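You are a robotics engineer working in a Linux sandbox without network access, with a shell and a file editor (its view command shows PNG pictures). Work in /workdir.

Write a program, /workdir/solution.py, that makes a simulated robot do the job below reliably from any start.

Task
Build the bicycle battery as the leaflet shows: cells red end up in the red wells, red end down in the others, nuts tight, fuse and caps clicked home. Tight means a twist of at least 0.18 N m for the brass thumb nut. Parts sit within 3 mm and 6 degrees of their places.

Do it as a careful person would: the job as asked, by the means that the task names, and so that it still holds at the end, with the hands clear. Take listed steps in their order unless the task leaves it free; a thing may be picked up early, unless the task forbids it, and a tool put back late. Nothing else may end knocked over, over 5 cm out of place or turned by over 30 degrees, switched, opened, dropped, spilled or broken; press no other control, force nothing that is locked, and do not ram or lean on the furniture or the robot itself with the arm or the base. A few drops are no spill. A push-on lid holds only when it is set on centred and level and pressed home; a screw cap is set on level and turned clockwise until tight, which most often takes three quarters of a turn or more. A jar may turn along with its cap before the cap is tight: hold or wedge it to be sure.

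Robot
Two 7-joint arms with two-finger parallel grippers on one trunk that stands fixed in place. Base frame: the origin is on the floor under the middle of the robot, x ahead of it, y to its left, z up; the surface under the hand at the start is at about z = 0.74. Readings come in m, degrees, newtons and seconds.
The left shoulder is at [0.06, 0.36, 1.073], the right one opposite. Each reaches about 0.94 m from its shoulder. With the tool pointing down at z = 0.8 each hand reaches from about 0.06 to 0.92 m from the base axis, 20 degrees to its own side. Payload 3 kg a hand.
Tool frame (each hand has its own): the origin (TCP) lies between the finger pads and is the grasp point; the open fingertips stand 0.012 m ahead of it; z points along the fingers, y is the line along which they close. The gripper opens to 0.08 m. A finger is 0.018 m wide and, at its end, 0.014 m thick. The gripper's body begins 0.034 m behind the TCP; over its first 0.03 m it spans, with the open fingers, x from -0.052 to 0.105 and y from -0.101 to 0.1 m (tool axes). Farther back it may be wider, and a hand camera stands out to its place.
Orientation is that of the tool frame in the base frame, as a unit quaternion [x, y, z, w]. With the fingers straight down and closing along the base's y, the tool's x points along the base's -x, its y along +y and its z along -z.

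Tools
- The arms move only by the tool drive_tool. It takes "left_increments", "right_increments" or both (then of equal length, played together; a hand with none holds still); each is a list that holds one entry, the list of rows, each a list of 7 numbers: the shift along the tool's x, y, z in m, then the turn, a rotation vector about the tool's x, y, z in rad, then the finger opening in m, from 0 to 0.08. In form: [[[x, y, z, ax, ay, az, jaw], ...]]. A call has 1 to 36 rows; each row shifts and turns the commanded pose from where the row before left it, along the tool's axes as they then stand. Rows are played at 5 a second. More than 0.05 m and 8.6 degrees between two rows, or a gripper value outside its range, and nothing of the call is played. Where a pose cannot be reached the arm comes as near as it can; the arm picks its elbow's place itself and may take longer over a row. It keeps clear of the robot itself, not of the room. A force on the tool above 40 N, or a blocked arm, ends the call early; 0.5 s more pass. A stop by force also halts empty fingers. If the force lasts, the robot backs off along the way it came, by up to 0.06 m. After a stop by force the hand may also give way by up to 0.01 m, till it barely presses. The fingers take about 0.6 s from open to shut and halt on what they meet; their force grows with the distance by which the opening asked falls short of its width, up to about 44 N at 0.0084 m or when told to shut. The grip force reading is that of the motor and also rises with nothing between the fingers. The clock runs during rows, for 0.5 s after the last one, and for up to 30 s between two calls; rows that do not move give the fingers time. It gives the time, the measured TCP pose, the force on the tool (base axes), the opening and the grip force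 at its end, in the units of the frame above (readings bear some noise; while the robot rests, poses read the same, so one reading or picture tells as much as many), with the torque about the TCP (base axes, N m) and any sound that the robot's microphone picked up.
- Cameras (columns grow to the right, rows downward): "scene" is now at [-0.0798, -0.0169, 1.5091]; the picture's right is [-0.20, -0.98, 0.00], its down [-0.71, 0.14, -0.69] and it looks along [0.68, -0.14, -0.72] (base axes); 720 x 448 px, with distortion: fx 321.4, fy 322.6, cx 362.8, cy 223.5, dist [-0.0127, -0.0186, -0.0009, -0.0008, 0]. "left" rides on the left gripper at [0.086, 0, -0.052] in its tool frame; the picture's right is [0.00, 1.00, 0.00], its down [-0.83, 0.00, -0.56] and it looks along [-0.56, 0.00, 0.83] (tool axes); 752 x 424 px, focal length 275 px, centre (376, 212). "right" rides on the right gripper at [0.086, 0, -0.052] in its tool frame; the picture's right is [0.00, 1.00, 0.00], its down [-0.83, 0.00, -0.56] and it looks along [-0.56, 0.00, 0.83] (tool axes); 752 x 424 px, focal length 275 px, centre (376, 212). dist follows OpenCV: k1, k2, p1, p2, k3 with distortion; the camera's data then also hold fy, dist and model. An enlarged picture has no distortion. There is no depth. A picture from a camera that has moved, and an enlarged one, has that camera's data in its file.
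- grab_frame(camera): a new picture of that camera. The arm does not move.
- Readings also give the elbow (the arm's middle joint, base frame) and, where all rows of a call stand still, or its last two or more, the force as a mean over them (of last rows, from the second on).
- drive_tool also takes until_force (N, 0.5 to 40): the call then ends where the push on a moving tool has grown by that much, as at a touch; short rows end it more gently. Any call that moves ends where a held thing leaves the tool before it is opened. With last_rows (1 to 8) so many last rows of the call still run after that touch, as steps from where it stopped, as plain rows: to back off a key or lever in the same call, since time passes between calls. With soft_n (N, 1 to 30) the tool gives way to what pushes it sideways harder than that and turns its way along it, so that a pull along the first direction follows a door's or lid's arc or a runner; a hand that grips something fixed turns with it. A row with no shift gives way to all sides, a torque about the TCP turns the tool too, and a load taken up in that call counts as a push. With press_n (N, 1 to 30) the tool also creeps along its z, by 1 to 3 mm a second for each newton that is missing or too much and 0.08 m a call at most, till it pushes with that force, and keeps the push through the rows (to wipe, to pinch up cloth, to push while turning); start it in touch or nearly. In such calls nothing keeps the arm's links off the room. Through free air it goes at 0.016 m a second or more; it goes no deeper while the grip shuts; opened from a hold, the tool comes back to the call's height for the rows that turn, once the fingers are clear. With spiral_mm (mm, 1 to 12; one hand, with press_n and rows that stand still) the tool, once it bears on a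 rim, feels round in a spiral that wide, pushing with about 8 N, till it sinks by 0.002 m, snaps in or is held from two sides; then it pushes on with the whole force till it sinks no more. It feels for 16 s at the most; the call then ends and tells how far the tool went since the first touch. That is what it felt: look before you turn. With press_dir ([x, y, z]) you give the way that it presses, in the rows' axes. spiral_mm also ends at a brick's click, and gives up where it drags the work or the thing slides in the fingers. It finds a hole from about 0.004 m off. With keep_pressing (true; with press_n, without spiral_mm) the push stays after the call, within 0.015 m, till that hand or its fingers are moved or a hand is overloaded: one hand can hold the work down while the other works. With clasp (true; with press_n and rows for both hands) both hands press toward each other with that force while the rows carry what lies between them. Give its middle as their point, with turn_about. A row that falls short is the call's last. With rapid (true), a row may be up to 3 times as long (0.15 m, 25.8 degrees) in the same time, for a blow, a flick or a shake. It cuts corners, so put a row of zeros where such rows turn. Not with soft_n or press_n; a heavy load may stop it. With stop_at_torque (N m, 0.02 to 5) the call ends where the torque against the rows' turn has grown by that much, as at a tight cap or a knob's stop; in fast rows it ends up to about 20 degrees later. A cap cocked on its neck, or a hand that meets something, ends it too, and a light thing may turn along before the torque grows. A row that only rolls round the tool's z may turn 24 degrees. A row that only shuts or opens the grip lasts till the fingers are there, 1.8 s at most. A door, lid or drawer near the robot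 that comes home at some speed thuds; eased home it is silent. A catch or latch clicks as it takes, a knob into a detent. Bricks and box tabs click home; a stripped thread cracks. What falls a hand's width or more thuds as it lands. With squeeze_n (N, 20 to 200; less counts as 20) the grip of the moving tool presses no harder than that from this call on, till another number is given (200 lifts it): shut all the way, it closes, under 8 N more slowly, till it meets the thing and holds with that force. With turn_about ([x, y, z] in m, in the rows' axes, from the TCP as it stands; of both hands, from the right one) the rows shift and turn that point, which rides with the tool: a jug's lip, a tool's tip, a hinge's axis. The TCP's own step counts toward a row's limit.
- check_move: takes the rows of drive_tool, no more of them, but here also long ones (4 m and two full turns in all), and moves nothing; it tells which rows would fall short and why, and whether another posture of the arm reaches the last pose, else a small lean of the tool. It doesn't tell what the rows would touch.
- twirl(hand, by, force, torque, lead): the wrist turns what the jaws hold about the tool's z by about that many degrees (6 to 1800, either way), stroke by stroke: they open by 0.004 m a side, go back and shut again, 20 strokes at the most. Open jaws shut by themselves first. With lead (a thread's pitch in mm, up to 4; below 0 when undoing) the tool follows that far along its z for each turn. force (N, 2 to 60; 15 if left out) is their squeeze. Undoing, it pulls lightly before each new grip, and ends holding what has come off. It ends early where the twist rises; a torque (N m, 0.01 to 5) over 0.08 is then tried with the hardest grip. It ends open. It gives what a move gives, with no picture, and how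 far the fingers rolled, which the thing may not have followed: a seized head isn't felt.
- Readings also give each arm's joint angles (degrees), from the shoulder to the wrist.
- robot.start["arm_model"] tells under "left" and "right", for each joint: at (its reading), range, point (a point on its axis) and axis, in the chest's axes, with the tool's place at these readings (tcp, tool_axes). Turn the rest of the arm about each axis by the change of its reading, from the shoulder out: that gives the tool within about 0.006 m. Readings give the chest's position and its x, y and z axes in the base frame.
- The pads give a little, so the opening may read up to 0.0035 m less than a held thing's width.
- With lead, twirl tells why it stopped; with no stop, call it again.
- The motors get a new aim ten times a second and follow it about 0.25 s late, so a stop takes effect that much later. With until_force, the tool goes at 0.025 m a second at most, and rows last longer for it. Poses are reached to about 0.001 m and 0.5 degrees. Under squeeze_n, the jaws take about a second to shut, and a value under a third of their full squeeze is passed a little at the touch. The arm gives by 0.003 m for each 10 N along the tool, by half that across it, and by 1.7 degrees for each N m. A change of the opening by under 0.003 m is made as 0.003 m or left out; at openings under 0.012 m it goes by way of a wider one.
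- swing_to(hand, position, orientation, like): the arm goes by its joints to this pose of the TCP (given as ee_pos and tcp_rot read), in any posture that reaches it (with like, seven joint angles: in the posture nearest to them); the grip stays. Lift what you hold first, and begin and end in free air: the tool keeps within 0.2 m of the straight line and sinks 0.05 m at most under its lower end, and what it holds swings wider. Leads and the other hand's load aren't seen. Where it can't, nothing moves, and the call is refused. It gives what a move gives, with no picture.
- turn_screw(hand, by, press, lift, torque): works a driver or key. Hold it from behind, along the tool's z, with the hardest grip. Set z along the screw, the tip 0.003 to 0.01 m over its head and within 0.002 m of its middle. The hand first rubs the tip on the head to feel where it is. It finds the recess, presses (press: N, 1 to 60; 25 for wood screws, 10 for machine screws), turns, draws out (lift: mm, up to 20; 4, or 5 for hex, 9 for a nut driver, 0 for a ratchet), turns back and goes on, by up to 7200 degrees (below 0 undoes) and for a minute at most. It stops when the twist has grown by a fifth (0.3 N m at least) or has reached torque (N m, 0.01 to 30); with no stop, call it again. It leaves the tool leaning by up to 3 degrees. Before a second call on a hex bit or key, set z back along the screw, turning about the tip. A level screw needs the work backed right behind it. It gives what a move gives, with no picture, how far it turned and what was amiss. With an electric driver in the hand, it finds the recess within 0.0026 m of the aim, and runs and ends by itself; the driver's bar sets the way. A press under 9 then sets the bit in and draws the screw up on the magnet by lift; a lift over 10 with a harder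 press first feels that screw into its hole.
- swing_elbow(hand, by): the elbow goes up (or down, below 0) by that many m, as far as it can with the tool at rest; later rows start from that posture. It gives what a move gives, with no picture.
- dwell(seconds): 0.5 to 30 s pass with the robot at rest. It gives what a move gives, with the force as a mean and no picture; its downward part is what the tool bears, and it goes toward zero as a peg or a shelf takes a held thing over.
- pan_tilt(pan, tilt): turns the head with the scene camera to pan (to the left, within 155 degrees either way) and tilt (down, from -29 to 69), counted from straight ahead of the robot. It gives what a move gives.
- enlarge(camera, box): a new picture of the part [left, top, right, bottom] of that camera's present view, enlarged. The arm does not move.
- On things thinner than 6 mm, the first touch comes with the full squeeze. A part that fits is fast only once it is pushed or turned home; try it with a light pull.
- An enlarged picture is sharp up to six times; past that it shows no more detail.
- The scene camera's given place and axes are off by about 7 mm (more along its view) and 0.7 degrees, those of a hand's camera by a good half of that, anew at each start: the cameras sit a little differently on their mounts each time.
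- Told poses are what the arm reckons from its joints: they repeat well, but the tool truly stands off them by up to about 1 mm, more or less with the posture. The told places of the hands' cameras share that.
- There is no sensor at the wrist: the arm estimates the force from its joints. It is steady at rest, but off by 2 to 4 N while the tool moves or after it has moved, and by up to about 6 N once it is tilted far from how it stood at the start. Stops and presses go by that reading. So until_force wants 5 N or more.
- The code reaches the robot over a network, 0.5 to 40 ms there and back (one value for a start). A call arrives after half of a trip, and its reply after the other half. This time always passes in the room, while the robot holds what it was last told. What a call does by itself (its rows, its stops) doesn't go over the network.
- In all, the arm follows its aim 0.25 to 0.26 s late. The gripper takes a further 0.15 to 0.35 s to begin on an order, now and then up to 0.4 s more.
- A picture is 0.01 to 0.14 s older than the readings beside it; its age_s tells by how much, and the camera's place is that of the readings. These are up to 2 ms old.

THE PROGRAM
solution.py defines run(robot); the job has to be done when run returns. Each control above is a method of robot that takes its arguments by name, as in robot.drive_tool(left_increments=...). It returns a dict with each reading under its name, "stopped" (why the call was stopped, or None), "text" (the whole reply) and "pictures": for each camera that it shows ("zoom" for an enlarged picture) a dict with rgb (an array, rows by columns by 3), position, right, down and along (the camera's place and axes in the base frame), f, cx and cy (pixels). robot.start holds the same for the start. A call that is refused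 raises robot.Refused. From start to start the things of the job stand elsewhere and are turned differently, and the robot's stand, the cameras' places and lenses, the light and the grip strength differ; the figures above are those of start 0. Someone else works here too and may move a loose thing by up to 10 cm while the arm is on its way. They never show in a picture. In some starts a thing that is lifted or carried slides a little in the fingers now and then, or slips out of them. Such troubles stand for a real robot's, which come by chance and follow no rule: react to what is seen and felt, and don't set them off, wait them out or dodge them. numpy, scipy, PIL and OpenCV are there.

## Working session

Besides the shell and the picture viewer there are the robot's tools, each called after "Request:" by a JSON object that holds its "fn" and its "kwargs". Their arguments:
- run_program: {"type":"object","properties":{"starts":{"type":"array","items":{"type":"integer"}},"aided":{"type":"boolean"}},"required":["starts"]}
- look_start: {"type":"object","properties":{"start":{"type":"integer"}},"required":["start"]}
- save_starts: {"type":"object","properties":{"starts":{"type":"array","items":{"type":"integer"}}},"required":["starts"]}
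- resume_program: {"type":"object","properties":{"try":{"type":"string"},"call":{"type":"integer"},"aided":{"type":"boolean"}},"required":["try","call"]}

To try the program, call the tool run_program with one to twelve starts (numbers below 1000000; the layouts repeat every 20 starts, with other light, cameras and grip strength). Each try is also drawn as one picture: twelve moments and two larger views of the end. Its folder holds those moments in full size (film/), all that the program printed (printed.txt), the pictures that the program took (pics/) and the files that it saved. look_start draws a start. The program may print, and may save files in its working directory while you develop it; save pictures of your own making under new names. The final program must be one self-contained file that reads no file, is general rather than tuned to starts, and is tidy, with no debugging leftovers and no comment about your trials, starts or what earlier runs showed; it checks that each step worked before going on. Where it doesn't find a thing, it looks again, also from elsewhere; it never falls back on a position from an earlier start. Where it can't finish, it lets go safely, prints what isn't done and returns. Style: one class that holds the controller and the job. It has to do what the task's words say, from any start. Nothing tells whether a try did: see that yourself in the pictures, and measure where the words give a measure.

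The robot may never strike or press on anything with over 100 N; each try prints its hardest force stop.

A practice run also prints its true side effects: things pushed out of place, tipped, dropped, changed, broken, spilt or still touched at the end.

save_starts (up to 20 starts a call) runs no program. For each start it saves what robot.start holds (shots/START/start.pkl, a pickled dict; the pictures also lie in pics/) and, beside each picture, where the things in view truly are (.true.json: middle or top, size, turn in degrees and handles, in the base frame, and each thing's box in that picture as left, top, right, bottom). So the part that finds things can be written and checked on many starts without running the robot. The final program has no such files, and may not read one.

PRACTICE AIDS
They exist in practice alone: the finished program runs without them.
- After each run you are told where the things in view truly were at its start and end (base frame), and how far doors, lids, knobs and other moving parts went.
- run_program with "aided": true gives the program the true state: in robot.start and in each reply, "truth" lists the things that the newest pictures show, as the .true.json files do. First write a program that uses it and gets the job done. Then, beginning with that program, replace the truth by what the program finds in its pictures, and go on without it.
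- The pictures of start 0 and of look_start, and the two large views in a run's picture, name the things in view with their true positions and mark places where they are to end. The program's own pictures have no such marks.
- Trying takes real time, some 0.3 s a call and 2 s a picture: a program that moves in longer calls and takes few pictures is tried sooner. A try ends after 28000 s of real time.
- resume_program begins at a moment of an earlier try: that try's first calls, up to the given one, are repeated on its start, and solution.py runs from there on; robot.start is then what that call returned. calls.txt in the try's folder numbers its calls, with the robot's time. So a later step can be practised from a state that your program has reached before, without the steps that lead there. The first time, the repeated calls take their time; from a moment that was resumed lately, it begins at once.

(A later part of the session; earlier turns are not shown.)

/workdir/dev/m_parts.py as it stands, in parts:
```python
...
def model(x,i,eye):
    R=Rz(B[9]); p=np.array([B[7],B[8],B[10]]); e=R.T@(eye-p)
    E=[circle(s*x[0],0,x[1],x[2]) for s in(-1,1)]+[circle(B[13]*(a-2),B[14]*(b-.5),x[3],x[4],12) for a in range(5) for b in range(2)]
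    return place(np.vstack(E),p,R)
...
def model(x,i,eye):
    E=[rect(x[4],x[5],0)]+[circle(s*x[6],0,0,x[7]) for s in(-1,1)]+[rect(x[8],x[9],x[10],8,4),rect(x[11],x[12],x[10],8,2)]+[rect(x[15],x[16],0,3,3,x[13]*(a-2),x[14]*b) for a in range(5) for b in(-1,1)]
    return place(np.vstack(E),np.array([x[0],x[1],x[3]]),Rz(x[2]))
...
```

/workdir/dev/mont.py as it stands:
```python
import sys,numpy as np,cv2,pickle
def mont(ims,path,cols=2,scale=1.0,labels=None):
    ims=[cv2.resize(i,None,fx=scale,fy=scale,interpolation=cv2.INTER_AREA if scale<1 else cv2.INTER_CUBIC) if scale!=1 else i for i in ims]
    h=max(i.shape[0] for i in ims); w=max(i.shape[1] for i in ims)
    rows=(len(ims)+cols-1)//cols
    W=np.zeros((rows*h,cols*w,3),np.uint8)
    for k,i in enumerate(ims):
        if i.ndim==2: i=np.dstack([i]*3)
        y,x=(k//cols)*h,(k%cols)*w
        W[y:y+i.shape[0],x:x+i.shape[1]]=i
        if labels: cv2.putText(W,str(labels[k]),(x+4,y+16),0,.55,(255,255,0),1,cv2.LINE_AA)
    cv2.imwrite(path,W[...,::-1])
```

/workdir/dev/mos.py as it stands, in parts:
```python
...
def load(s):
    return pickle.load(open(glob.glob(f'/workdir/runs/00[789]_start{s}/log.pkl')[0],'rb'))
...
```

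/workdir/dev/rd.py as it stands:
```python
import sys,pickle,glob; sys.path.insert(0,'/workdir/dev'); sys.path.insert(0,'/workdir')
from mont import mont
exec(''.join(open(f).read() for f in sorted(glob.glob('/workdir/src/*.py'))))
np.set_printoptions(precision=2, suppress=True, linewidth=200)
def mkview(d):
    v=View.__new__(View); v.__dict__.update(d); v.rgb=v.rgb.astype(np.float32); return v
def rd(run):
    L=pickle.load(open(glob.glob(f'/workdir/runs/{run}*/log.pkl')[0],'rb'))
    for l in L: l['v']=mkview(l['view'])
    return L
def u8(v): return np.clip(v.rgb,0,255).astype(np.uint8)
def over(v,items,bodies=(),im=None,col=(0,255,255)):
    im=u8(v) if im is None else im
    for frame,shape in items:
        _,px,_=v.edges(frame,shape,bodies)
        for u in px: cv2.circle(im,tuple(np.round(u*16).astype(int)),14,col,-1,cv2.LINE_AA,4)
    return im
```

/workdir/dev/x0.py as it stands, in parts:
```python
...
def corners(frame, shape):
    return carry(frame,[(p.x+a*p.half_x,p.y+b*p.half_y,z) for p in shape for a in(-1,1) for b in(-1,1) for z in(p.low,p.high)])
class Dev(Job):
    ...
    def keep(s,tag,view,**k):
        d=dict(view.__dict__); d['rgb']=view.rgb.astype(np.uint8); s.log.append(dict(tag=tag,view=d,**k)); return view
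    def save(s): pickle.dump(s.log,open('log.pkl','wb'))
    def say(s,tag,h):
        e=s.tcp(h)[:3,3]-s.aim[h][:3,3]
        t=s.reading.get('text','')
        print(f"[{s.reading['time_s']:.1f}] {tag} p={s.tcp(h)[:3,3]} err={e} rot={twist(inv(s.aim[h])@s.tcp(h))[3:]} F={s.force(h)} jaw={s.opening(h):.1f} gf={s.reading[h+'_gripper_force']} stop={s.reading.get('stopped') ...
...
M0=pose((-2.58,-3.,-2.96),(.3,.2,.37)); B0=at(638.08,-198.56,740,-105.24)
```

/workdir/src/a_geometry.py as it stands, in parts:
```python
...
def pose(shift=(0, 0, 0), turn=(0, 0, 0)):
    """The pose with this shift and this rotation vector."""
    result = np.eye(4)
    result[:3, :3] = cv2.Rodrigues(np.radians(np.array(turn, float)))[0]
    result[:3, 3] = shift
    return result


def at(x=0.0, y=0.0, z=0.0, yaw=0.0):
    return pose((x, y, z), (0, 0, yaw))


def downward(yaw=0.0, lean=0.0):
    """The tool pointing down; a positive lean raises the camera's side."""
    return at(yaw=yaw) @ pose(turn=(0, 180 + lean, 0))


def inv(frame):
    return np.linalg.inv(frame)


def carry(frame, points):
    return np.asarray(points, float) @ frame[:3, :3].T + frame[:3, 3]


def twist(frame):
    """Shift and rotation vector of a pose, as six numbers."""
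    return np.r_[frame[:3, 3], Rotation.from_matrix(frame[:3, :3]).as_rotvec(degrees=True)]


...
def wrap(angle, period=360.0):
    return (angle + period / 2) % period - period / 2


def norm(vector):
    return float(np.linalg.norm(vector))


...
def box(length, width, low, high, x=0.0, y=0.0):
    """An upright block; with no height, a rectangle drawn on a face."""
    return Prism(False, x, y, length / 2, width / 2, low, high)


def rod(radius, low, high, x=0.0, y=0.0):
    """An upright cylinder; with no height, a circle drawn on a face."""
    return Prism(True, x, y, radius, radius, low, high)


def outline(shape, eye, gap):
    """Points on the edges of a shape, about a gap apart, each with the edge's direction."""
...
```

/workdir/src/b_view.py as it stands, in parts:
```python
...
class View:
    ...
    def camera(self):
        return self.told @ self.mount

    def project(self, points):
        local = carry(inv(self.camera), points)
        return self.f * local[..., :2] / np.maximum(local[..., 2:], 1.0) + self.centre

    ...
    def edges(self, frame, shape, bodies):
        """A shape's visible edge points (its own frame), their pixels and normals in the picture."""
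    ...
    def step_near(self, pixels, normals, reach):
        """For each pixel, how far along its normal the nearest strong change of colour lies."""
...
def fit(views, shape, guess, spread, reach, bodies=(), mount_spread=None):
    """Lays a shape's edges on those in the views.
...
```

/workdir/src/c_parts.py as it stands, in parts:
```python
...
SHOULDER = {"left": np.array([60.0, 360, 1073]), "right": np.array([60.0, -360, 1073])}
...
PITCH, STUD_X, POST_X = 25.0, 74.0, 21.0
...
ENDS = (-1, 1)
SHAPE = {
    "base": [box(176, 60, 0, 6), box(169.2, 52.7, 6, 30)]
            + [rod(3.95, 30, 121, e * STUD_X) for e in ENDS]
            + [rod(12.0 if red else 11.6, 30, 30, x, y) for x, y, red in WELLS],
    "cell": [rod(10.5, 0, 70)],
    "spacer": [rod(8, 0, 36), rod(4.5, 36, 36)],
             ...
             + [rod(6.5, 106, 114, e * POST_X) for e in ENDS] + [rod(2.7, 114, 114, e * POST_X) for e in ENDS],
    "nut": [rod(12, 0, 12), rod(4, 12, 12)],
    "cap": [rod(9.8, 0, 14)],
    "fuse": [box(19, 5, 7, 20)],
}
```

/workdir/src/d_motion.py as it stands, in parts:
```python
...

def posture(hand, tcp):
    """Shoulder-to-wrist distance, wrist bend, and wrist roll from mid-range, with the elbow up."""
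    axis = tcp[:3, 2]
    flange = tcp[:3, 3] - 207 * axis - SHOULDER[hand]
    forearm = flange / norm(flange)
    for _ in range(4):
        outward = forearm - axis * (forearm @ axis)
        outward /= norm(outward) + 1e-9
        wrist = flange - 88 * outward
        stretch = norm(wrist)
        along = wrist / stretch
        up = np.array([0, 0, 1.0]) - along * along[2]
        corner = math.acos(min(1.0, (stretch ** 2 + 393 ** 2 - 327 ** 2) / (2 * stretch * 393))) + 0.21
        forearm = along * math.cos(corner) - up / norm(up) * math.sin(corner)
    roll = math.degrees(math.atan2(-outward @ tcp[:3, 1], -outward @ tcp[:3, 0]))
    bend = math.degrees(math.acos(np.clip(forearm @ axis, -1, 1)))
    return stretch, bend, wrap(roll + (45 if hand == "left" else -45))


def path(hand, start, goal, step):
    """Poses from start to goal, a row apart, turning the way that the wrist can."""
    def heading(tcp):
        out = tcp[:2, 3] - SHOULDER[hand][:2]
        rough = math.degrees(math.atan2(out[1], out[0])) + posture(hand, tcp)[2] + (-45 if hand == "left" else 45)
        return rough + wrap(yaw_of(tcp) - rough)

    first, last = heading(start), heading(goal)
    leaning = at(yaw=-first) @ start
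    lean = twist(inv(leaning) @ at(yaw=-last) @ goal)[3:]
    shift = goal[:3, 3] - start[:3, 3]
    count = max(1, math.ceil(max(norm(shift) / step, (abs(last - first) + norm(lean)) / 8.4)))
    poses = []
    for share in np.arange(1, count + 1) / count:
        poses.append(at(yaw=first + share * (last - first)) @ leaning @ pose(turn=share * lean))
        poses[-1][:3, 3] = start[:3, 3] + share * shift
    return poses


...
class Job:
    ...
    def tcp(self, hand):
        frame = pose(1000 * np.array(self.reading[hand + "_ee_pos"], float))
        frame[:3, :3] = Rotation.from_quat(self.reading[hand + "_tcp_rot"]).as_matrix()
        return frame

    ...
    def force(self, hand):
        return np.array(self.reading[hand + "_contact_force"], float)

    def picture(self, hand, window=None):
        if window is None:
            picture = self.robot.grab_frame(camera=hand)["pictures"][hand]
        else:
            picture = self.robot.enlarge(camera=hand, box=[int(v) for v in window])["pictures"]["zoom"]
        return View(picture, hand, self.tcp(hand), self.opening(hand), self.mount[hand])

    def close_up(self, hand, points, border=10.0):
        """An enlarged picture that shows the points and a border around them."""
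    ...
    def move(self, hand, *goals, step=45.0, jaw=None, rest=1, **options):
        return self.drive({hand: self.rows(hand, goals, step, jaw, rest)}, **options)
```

View /workdir/runs/011_start0/film.png

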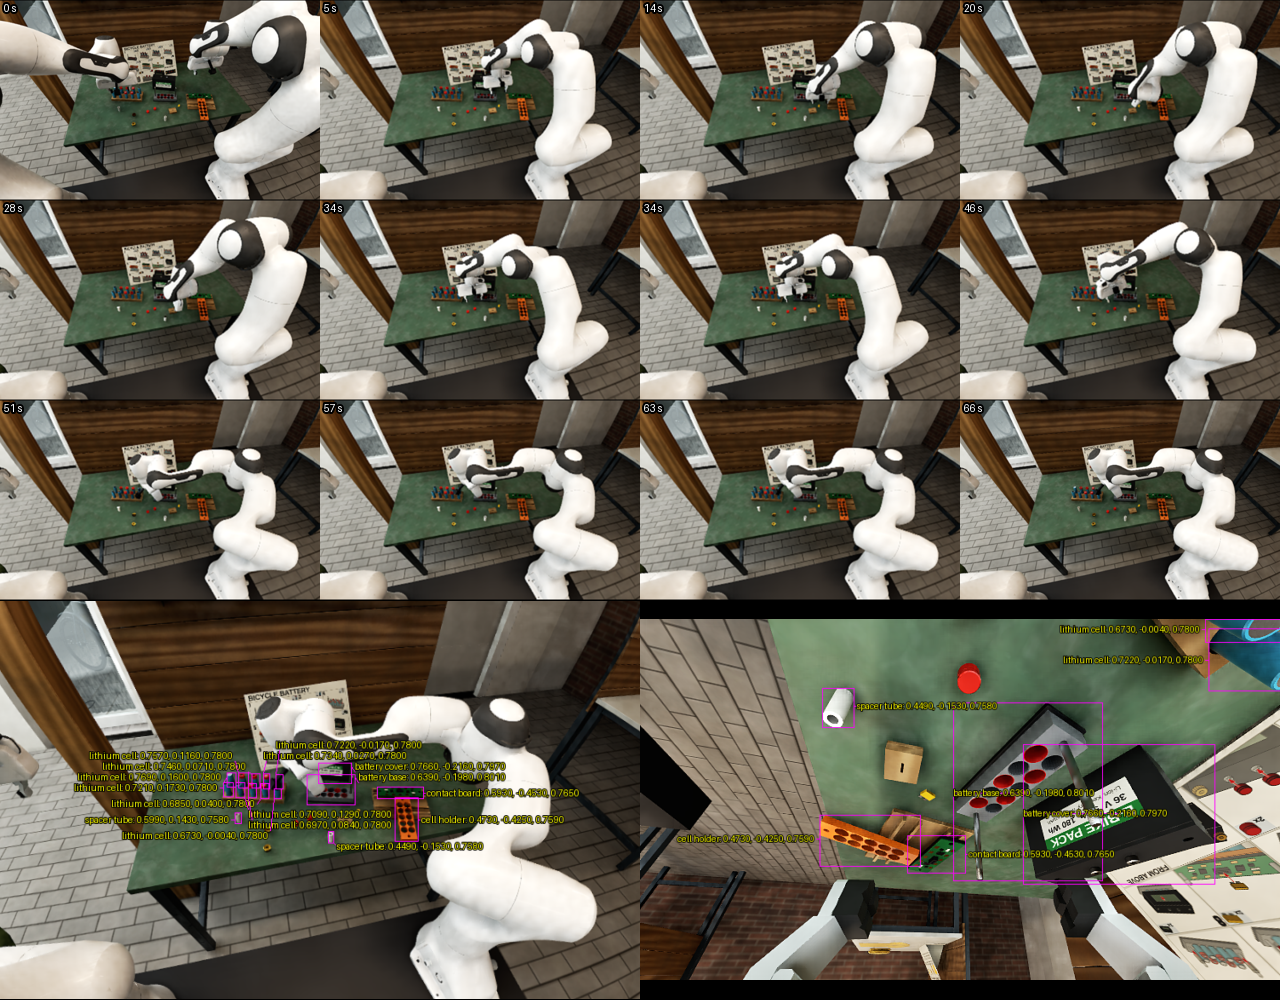

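```bash
cd /workdir; python3 - <<'E'
import re
s=open('src/d_motion.py').read()
a=s.index('def posture'); b=s.index('def path')
s=s[:a]+'''def posture(hand, tcp):
    """Shoulder-to-wrist distance, wrist bend, and wrist roll from mid-range, with the elbow up."""
    axis = tcp[:3, 2]
    flange = tcp[:3, 3] - 207 * axis - SHOULDER[hand]
    radial = np.r_[flange[:2], 0] / norm(flange[:2])
    forearm = radial
    for _ in range(3):
        outward = forearm + 0.5 * radial
        outward -= axis * (outward @ axis)
        outward /= norm(outward)
        wrist = flange - 88 * outward
        stretch = norm(wrist)
        along = wrist / stretch
        up = np.array([0, 0, 1.0]) - along * along[2]
        corner = math.acos(min(1.0, (stretch ** 2 + 393 ** 2 - 327 ** 2) / (2 * stretch * 393))) + 0.21
        forearm = along * math.cos(corner) - up / norm(up) * math.sin(corner)
    roll = math.degrees(math.atan2(-outward @ tcp[:3, 1], -outward @ tcp[:3, 0]))
    bend = math.degrees(math.atan2(forearm @ outward, forearm @ axis))
    return stretch, bend, wrap(roll + (45 if hand == "left" else -45))


'''+s[b:]
open('src/d_motion.py','w').write(s)
E
cat >> dev/rd.py <<'E'
from scipy.optimize import least_squares
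def pfit(views,model,x0,sc,ks=(10,7,5,3,3),bodies=()):
    """model(x)->(frame,shape); generic parameter fit through per-edge point tracking"""
    x=np.array(x0,float); sc=np.array(sc,float); x0=x.copy()
    def pts(x,v,mask=None,gap=None,counts=None):
        frame,shape=model(x); eye=carry(inv(frame),v.camera[:3,3])
        return frame,shape,eye
    for k in ks:
        obs=[]
        frame,shape=model(x)
        for v in views:
            P,px,n=v.edges(frame,shape,bodies)
            off,ok=v.step_near(px,n,k); obs.append((P[ok],px[ok],n[ok],off[ok]))
        J=[]
        for j in range(len(x)):
            y=x.copy(); y[j]+=1e-3; f2,s2=model(y); col=[]
            for v,(P,px,n,off) in zip(views,obs):
                eye=carry(inv(f2),v.camera[:3,3]); e0=carry(inv(frame),v.camera[:3,3])
                g=max(1.0,9*norm(e0)/v.f)
                Q0,_=outline(shape,e0,g); Q1,_=outline(s2,eye,g)
                if len(Q0)!=len(Q1): col.append(np.zeros(len(P))); continue
                d=((P[:,None]-Q0[None])**2).sum(2).argmin(1)
                Q=Q1[d]; bad=np.linalg.norm(Q-P,axis=1)>.01
                if bad.any(): Q[bad]=Q1[((P[bad][:,None]-Q1[None])**2).sum(2).argmin(1)]
                col.append(((v.project(carry(f2,Q))-px)*n).sum(1)/1e-3)
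            J.append(np.concatenate(col))
        J=np.array(J).T; r=np.concatenate([o[3] for o in obs]); st=np.zeros(len(x))
        for _ in range(6):
            w=1/((k/4)**2+(r-J@st)**2)
            st=np.linalg.solve(J.T@(w[:,None]*J)+np.diag(1/sc**2),J.T@(w*r)-(x-x0)/sc**2)
        x=x+st
    print('n',len(r),'med',np.median(np.abs(r-J@st)).round(2),x)
    return x
E
python3 - <<'E'
exec(open('/workdir/dev/rd.py').read())
L=rd('011'); V=[l['v'] for l in L]; out=[]
def onz(v,uv,z):
    c=v.camera; d=c[:3,:3]@np.r_[(np.array(uv)-v.centre)/v.f,1]; return c[:3,3]+d*(z-c[2,3])/d[2]
a=onz(V[0],(390,220),746); print(a, onz(V[0],(335,182),743))
d=onz(V[0],(335,182),743)-a; yaw=math.degrees(math.atan2(d[1],d[0]))
def fuse(x): return at(x[0],x[1],740,x[2]),[box(x[3],x[4],0,x[5])]+[box(x[6],x[7],x[9]-.4,x[9]+.4,x[3]/2+x[6]/2,e*x[8]) for e in ENDS]
x=pfit(V[:4],fuse,[a[0],a[1],yaw,12,19,6,7,5.2,4.6,3],[2]*10); out+=[over(v,[fuse(x)]) for v in V[1:4]]
a=onz(V[4],(380,240),755)
def blk(x): return at(x[0],x[1],740,x[2]),[box(x[3],x[4],x[8],x[5]),box(x[6],x[7],x[5],x[5])]
x=pfit(V[4:6],blk,[a[0],a[1],90,50,40,15,16,3,3],[3]*9,ks=(20,12,8,5,3)); out+=[over(v,[blk(x)]) for v in V[5:6]]
a=onz(V[6],(392,234),754)
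def cap(x): return at(x[0],x[1],740),[rod(x[2],0,x[3]),rod(x[4],x[5],x[5])]
x=pfit(V[6:9],cap,[a[0],a[1],10,13,9.2,14],[2]*6); out+=[over(v,[cap(x)]) for v in V[7:9]]
L=rd('010'); V=[l['v'] for l in L]
def cell(x): return at(x[0],x[1],745),[rod(x[2],25,x[3]),rod(x[4],x[5],x[5]),rod(x[6],x[7],x[7])]
x=pfit([V[6],V[7],V[8]],cell,[673.4,-5.4,10.5,69,9.7,70,8.2,70],[2]*8,ks=(5,3,3)); out+=[over(v,[cell(x)]) for v in (V[6],V[8])]
def rack(x): return at(x[0],x[1],740,x[2]),[box(x[3],x[4],3,x[5])]
x=pfit([V[6],V[7],V[8],V[11]],rack,[721,78,75,230,96,25],[5]*6,ks=(20,15,10,5,3,3)); out+=[over(v,[rack(x)]) for v in (V[11],)]
mont(out,'v/a.png',cols=3,scale=.75)
E
```

```text
[ 548.5  -279.82  746.  ] [ 542.84 -287.91  743.  ]
n 502 med 0.87 [ 549.01 -280.07 -124.86   12.5    18.64    5.25    6.6     6.09    4.64    3.04]
n 421 med 0.21 [ 510.17 -220.81   89.77   50.24   39.71   14.87   16.06    3.34    4.95]
n 435 med 0.45 [ 554.9  -104.11    9.82   13.15    9.     13.93]
n 346 med 0.38 [674.1   -5.31  10.54  68.81   9.74  69.72   8.45  69.66]
n 495 med 0.56 [725.94  77.24  74.76 231.14  99.77  18.04]
```

View /workdir/v/a.png

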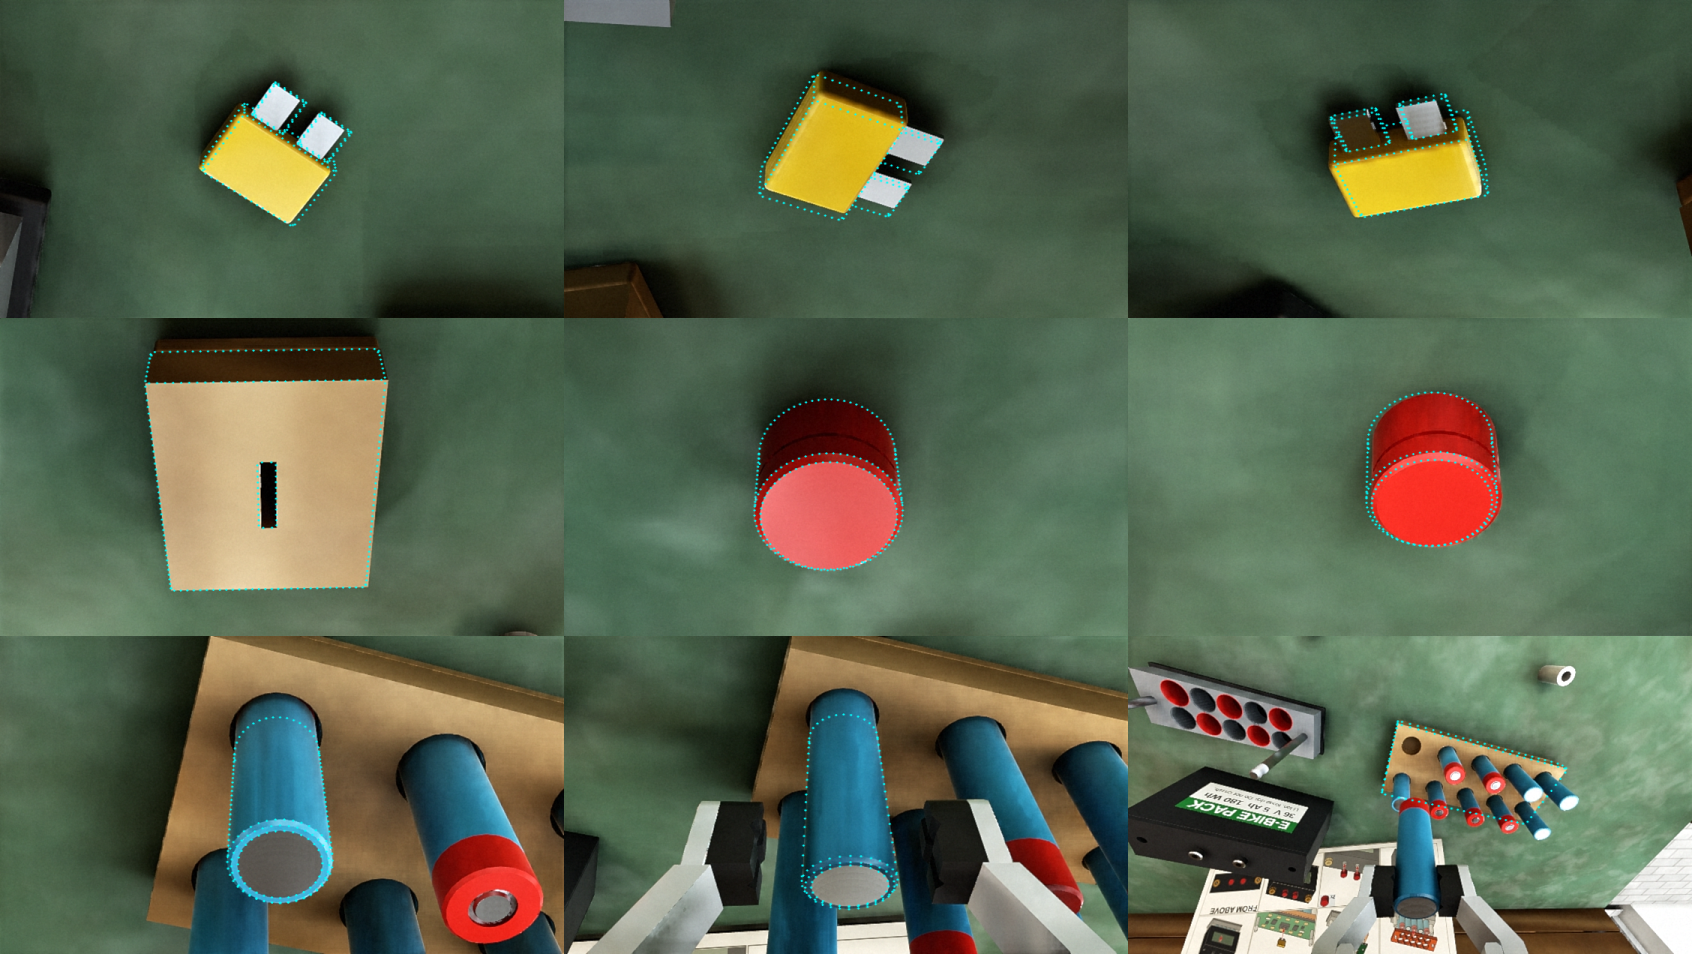

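```bash
cd /workdir; cat >> dev/rd.py <<'E'
def pfit2(views,model,x,sc,ks=(10,7,5,3,3),n=3,bodies=()):
    for i in range(n):
        x=pfit(views,model,x,sc,ks if i==0 else (3,3),bodies)
        fr,sh=model(x)
        for v in views:
            r=fit([v],sh,fr,(1,1,.3,.01,.01,.3),1.5,bodies); v.told=fr@inv(r.pose)@v.told
    return pfit(views,model,x,sc,(3,3),bodies)
E
python3 - <<'E'
exec(open('/workdir/dev/rd.py').read())
L=rd('011'); V=[l['v'] for l in L]; out=[]
def fuse(x): return at(x[0],x[1],740,x[2]),[box(x[3],x[4],0,x[5])]+[box(x[6],x[7],x[9],x[9],x[3]/2+x[6]/2,e*x[8]) for e in ENDS]
x=pfit2(V[:4],fuse,[549,-280,-124.9,12,18.6,5.5,6.6,5.2,4.6,3.2],[2]*10,ks=(5,3,3)); out+=[over(v,[fuse(x)]) for v in V[:4]]
L=pickle.load(open('runs/003_start0/log.pkl','rb'))
out+=[l['pic']['rgb'] for l in L[-6:]]
mont(out,'v/a.png',cols=2)
E
```

```text
n 373 med 0.82 [ 549.02 -280.04 -125.05   12.46   18.57    5.24    6.61    5.46    4.84    3.45]
n 536 med 0.53 [ 549.04 -280.02 -125.13   12.46   18.67    5.19    6.64    5.39    4.59    3.31]
n 536 med 0.36 [ 549.05 -280.   -125.14   12.46   18.79    5.13    6.66    5.44    4.58    3.31]
n 537 med 0.3 [ 549.05 -279.99 -125.14   12.46   18.82    5.11    6.66    5.45    4.59    3.3 ]
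```

View /workdir/v/a.png

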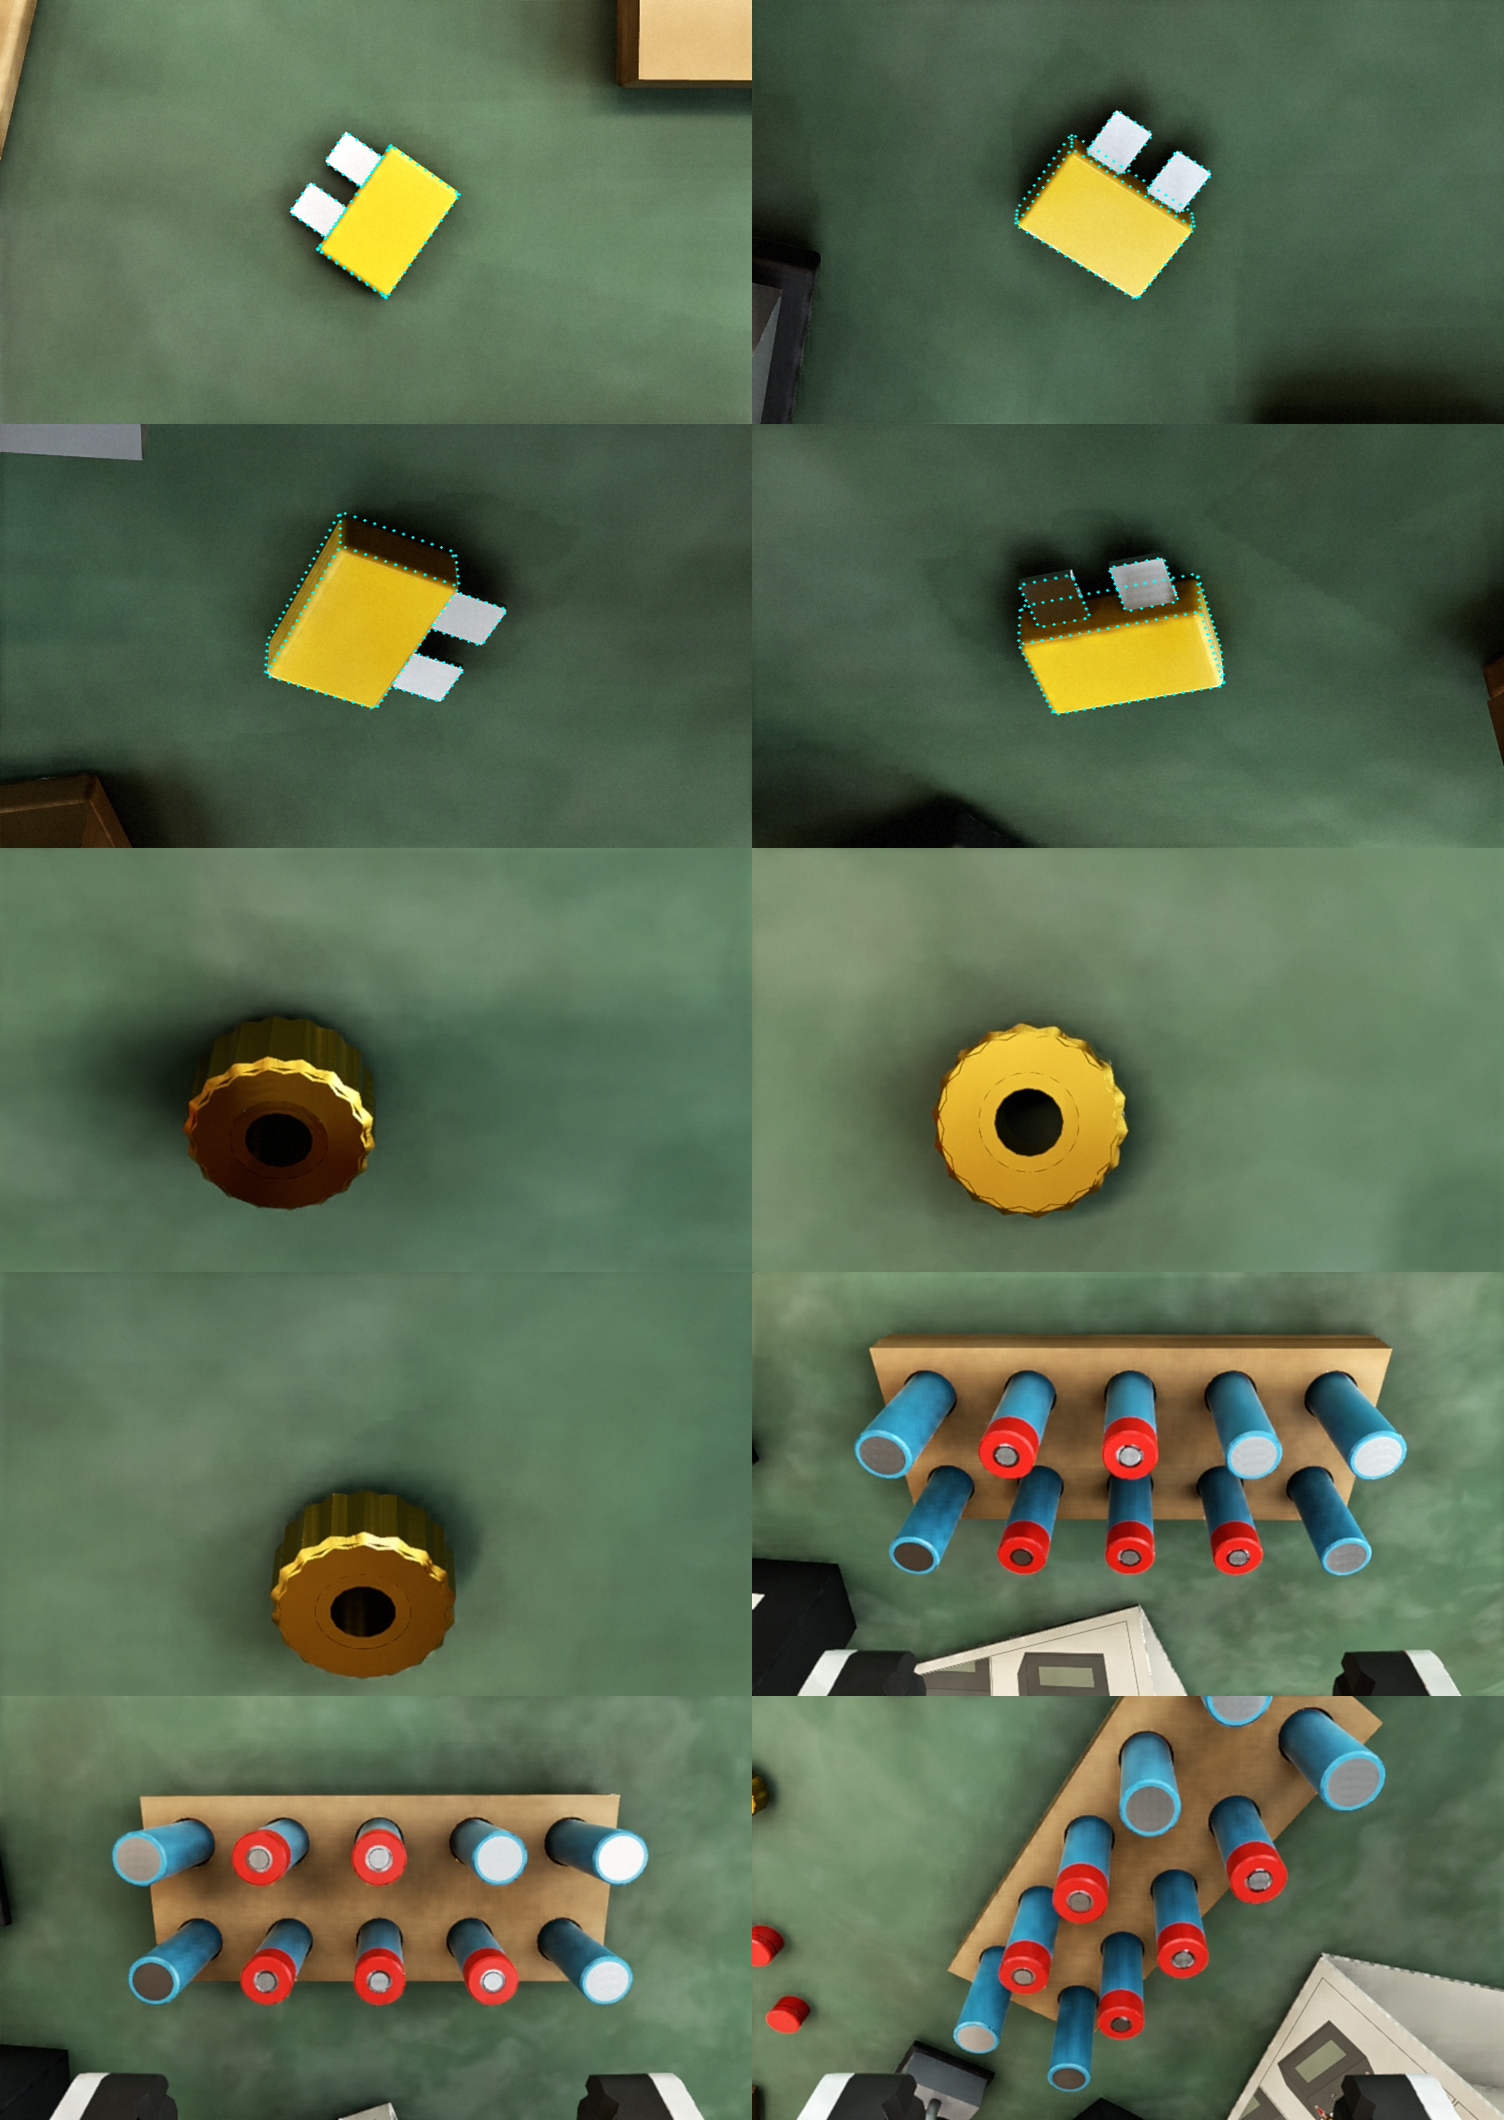

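```bash
cd /workdir; python3 - <<'E'
s=open('src/c_parts.py').read()
s=s.replace('''"cell": [rod(10.5, 0, 70)],''','''"cell": [rod(10.5, 0.8, 69.2), rod(9.7, 70, 70), rod(8.45, 70, 70)],''')
s=s.replace('''"cap": [rod(9.8, 0, 14)],''','''"cap": [rod(9.8, 0, 13.2), rod(9, 14, 14)],''')
s=s.replace('''"fuse": [box(19, 5, 7, 20)],''','''"fuse": [box(18.9, 5.2, 6.6, 19)] + [box(5.4, 0.8, 0, 6.6, e * 4.6) for e in ENDS],''')
s=s.replace('"nut": [rod(12, 0, 12), rod(4, 12, 12)]','"nut": [rod(11.7, 0, 12), rod(4.1, 12, 12)]')
open('src/c_parts.py','w').write(s)
E
cat >> dev/x0.py <<'E'
def notes(s):
    t=s.reading['text'].split('\n'); t=[l for l in t if not l.startswith(('left_','right_','chest','head','time_s','right joints','left joints'))]
    if t: print('   >>',t)
def up(s,h,z=960):
    T=s.aim[h].copy(); T[2,3]=max(T[2,3],z); return T
def hi(T,z=960):
    T=T.copy(); T[2,3]=max(T[2,3],z); return T
def pick(s,h,kind,guess,grip,spread,jaw,hover=70,squeeze=30,reach=4,z=960):
    G=guess@grip
    s.move(h,up(s,h,z),hi(G,z),at(z=hover)@G,jaw=jaw); s.say('hover '+kind,h)
    v=s.keep('hover '+kind,s.close_up(h,corners(guess,SHAPE[kind]),8),kind=kind)
    r=fit([v],SHAPE[kind],guess,spread,reach); print('  fit',twist(inv(guess)@r.pose),r[1:]); part=r.pose; s.log[-1]['pose']=part
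    G=part@grip
    s.move(h,at(z=25)@G,rest=0); s.move(h,G,step=5,until_force=8); s.say('down',h)
    s.move(h,jaw=0,squeeze_n=squeeze); s.say('shut',h); notes(s)
    held=inv(s.tcp(h))@part
    s.move(h,at(z=15)@G,step=5,rest=0); s.move(h,hi(G,z)); s.say('lifted',h); notes(s)
    v=s.keep('held '+kind,s.close_up(h,corners(s.tcp(h)@held,SHAPE[kind]),6),kind=kind)
    r=fit([v],SHAPE[kind],v.tcp@held,(1.5,1.5,1.5,2,2,2 if spread[5]>.1 else .01),3); print('  slip',twist(inv(held)@inv(v.tcp)@r.pose),r[1:]); s.log[-1]['pose']=r.pose
    return inv(v.tcp)@r.pose
def peek(s,h,base,stack,held,kind,T):
    s.move(h,hi(T,s.aim[h][2,3]),T); s.say('peek',h)
    shape=SHAPE['base']
    v=s.keep('peek',s.close_up(h,corners(base,shape),5),kind='base')
    r=fit([v],shape,base,(3,3,.5,.1,.1,1),3,bodies=stack+[(v.tcp@held,SHAPE[kind])]); print('  base',twist(inv(base)@r.pose),r[1:]); s.log[-1]['pose']=r.pose
    return r.pose
E
cat > dev/x3.py <<'E'
def run(robot):
    s=Dev(robot); h='right'; s.mount[h]=M0; base=B0
    s.move('left',at(400,520,1150)@downward(0))
    stud=carry(base,(STUD_X,0,122)); print(stud)
    for x,y in ((0,60),(28,60),(0,95),(-38,0),(-48,0),(40,0),(50,0),(60,0),(70,0),(80,0),(90,0),(100,0),(80,18)):
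        T=downward(-30); T[:3,3]=stud-T[:3,:3]@(x,y,0); T[2,3]=862-22
        s.move(h,up(s,h,880),hi(T,880),T,jaw=0,step=20); 
        ok=s.move(h,at(z=-45)@T,step=3,until_force=5); print((x,y),'touch' if not ok else 'free',round(862-s.tcp(h)[2,3],1),s.force(h)); notes(s)
    stack=[]
    for guess,e in ((at(449,-154,740),1),(at(599,142,740),-1)):
        held=pick(s,h,'spacer',guess,at(z=39)@downward(20),(3,3,.3,.1,.1,.01),36)
        W=base@at(e*STUD_X,0,30,105)
        base=peek(s,h,base,stack,held,'spacer',at(z=125)@W@inv(held))
        W=base@at(e*STUD_X,0,30,105)
        s.move(h,at(z=96)@W@inv(held),step=15); s.say('above',h); s.keep('above',s.close_up(h,corners(at(z=85)@W,SHAPE['spacer'])))
        s.move(h,at(z=23)@W@inv(held),step=5,until_force=6); s.say('in',h); notes(s)
        s.move(h,jaw=26,rest=2); notes(s); s.move(h,up(s,h)); stack.append((W,SHAPE['spacer']))
    s.keep('wide',s.picture(h))
    held=pick(s,h,'holder',at(473,-426,753,-13)@pose(turn=(0,-9,0)),at(z=13.5)@downward(0,8),(3,3,3,3,3,3),70,hover=90)
    base=peek(s,h,base,stack,held,'holder',base@at(0,70,150,180)@inv(held))
    W=base@at(0,0,66,180)
    s.move(h,at(z=80)@W@inv(held),at(z=60)@W@inv(held),step=15); s.say('above',h); s.keep('above',s.picture(h))
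    s.move(h,at(z=4)@W@inv(held),step=5,until_force=6); s.say('in',h); notes(s)
    s.move(h,jaw=64,rest=2); notes(s); s.move(h,up(s,h)); stack.append((W,SHAPE['holder'])); s.keep('after',s.picture(h))
    held=pick(s,h,'board',at(593,-454,757,76),at(z=13.5)@downward(0,0),(3,3,3,3,3,3),64,hover=90)
    base=peek(s,h,base,stack,held,'board',base@at(0,70,150,180)@inv(held))
    W=base@at(0,0,78,180)
    s.move(h,at(z=68)@W@inv(held),at(z=48)@W@inv(held),step=15); s.say('above',h); s.keep('above',s.picture(h))
    s.move(h,at(z=2)@W@inv(held),step=5,until_force=6); s.say('in',h); notes(s)
    s.move(h,jaw=60,rest=2); notes(s); s.move(h,up(s,h)); stack.append((W,SHAPE['board'])); s.keep('after',s.picture(h))
    print(twist(base))
    s.save()
E
./mk dev/x0.py dev/x3.py
```

```text
(no output)
```

Request:
{"fn": "run_program", "kwargs": {"starts": [0]}}

```text
start 0: the program ran to its end; ended at 154 s after 90 calls; force stops 0; side effects: none; picture: runs/012_start0/film.png
truly, at the start (base frame, m): battery base middle [0.638, -0.197, 0.801], turned -105.0 degrees; lithium cell middle [0.685, 0.04, 0.78], turned -105.0 degrees; lithium cell middle [0.721, 0.173, 0.78], turned -105.0 degrees; lithium cell middle [0.746, 0.071, 0.78], turned -105.0 degrees; lithium cell middle [0.709, 0.129, 0.78], turned -105.0 degrees; lithium cell middle [0.734, 0.027, 0.78], turned -105.0 degrees; lithium cell middle [0.769, 0.16, 0.78], turned -105.0 degrees; lithium cell middle [0.697, 0.084, 0.78], turned -105.0 degrees; lithium cell middle [0.722, -0.017, 0.78], turned -105.0 degrees; lithium cell middle [0.757, 0.116, 0.78], turned -105.0 degrees; lithium cell middle [0.673, -0.004, 0.78], turned -105.0 degrees; cell holder middle [0.473, -0.425, 0.759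], turned -13.0 degrees; contact board middle [0.593, -0.453, 0.765], turned -104.0 degrees; battery cover middle [0.766, -0.216, 0.797], turned 70.0 degrees; spacer tube middle [0.599, 0.143, 0.758], turned -121.0 degrees; spacer tube middle [0.449, -0.153, 0.758], turned -1.0 degrees
truly, at the end (base frame, m): battery base middle [0.638, -0.198, 0.801], turned -105.0 degrees; lithium cell middle [0.685, 0.04, 0.78], turned -105.0 degrees; lithium cell middle [0.721, 0.173, 0.78], turned -105.0 degrees; lithium cell middle [0.746, 0.071, 0.78], turned -105.0 degrees; lithium cell middle [0.709, 0.129, 0.78], turned -105.0 degrees; lithium cell middle [0.734, 0.027, 0.78], turned -105.0 degrees; lithium cell middle [0.769, 0.16, 0.78], turned -105.0 degrees; lithium cell middle [0.697, 0.084, 0.78], turned -105.0 degrees; lithium cell middle [0.722, -0.017, 0.78], turned -105.0 degrees; lithium cell middle [0.757, 0.116, 0.78], turned -105.0 degrees; lithium cell middle [0.673, -0.004, 0.78], turned -105.0 degrees; cell holder middle [0.638, -0.199, 0.812], turned 75.0 degrees; contact board middle [0.638, -0.199, 0.826], turned -105.0 degrees; battery cover middle [0.771, -0.215, 0.797], turned 70.0 degrees; spacer tube middle [0.657, -0.128, 0.788], turned -131.0 degrees; spacer tube middle [0.619, -0.27, 0.788], turned -6.0 degrees
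5] F=[-0.5  0.   0. ] jaw=15.1 gf=26.3 stop=None snd=None
[115.1] hover holder p=[ 469.5 -425.8  855.9] err=[-1.44 -0.28 -0.43] rot=[0.48 0.14 0.21] F=[ 0.  -1.9 -0.5] jaw=70.3 gf=0.0 stop=None snd=None
  fit [ 0.57  0.22  0.74 -1.03  0.12  0.08] (0.8308605341246291, 337)
[118.0] down p=[ 470.5 -425.7  767. ] err=[-1.01 -0.52 -0.16] rot=[0.28 0.27 0.24] F=[-0.7 -0.9 -0.5] jaw=70.3 gf=0.1 stop=None snd=None
[119.9] shut p=[ 470.5 -425.6  766.9] err=[-1.01 -0.42 -0.26] rot=[0.28 0.27 0.24] F=[-0.7 -1.1 -0.4] jaw=51.6 gf=30.2 stop=None snd=None
[122.6] lifted p=[ 471.1 -425.4  959.5] err=[-0.41 -0.22 -0.5 ] rot=[0.28 0.27 0.24] F=[-1.7 -0.5  0.3] jaw=51.6 gf=28.8 stop=None snd=None
  slip [-0.42 -0.97 -0.35  0.45 -0.13 -0.19] (0.9511400651465798, 307)
[126.1] peek p=[ 705.4 -218.1  901.7] err=[ 0.39 -1.2  -2.04] rot=[-0.23  0.32  0.29] F=[-0.1  0.1 -0.4] jaw=51.6 gf=29.1 stop=None snd=None
  base [ 0.07 -0.02  0.07 -0.04 -0.01  0.07] (0.9532710280373832, 107)
[128.3] above p=[ 637.6 -199.6  877.7] err=[-0.03 -0.89 -1.97] rot=[-0.2   0.31  0.36] F=[ 0.4 -1.7  0.3] jaw=51.6 gf=29.4 stop=None snd=None
[131.4] in p=[ 637.4 -199.2  821.5] err=[-0.23 -0.49 -2.17] rot=[-0.2   0.31  0.36] F=[-0.9 -1.   0. ] jaw=51.6 gf=29.7 stop=None snd=None
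[137.0] hover board p=[ 592.3 -454.3  859.2] err=[-0.7 -0.3 -1.3] rot=[0.04 0.32 0.29] F=[-0.9 -2.2  1.7] jaw=63.6 gf=0.1 stop=None snd=None
  fit [-0.32  0.19  0.32 -0.03 -0.01 -0.34] (0.9834983498349835, 303)
[139.7] down p=[ 591.5 -454.9  770.1] err=[-1.23 -0.64 -0.72] rot=[-0.15  0.35 -0.05] F=[-0.2 -1.   0.8] jaw=63.6 gf=0.0 stop=None snd=None
[141.8] shut p=[ 591.4 -454.9  770. ] err=[-1.33 -0.64 -0.82] rot=[-0.01  0.17 -0.05] F=[-0.3 -0.5  2. ] jaw=47.5 gf=26.7 stop=None snd=None
[144.4] lifted p=[ 592.1 -454.3  958.6] err=[-0.63 -0.04 -1.4 ] rot=[-0.17  0.19 -0.05] F=[-0.2 -0.7  0.2] jaw=47.5 gf=25.8 stop=None snd=None
  slip [ 0.52  1.04  0.11 -0.15 -0.19 -0.13] (0.9747292418772563, 277)
[146.7] peek p=[ 705.  -218.3  900. ] err=[-0.24 -0.39 -2.63] rot=[-0.15  0.29  0.17] F=[-0.2 -0.1 -1. ] jaw=47.5 gf=27.0 stop=None snd=None
  base [ 0.84  0.05 -0.08 -0.02 -0.01 -0.24] (0.8222222222222222, 90)
[148.9] above p=[ 637.  -200.8  875.9] err=[-0.6  -0.26 -2.55] rot=[-0.13  0.29 -0.07] F=[ 0.3 -1.7  0.5] jaw=47.5 gf=25.6 stop=None snd=None
[151.7] in p=[ 637.2 -200.8  831.5] err=[-0.4  -0.26 -0.95] rot=[ 0.08  0.01 -0.07] F=[ 0.5 -1.2  4.1] jaw=47.5 gf=26.8 stop=None snd=None
[ 638.1  -199.27  739.87    0.     -0.08 -105.36]
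```

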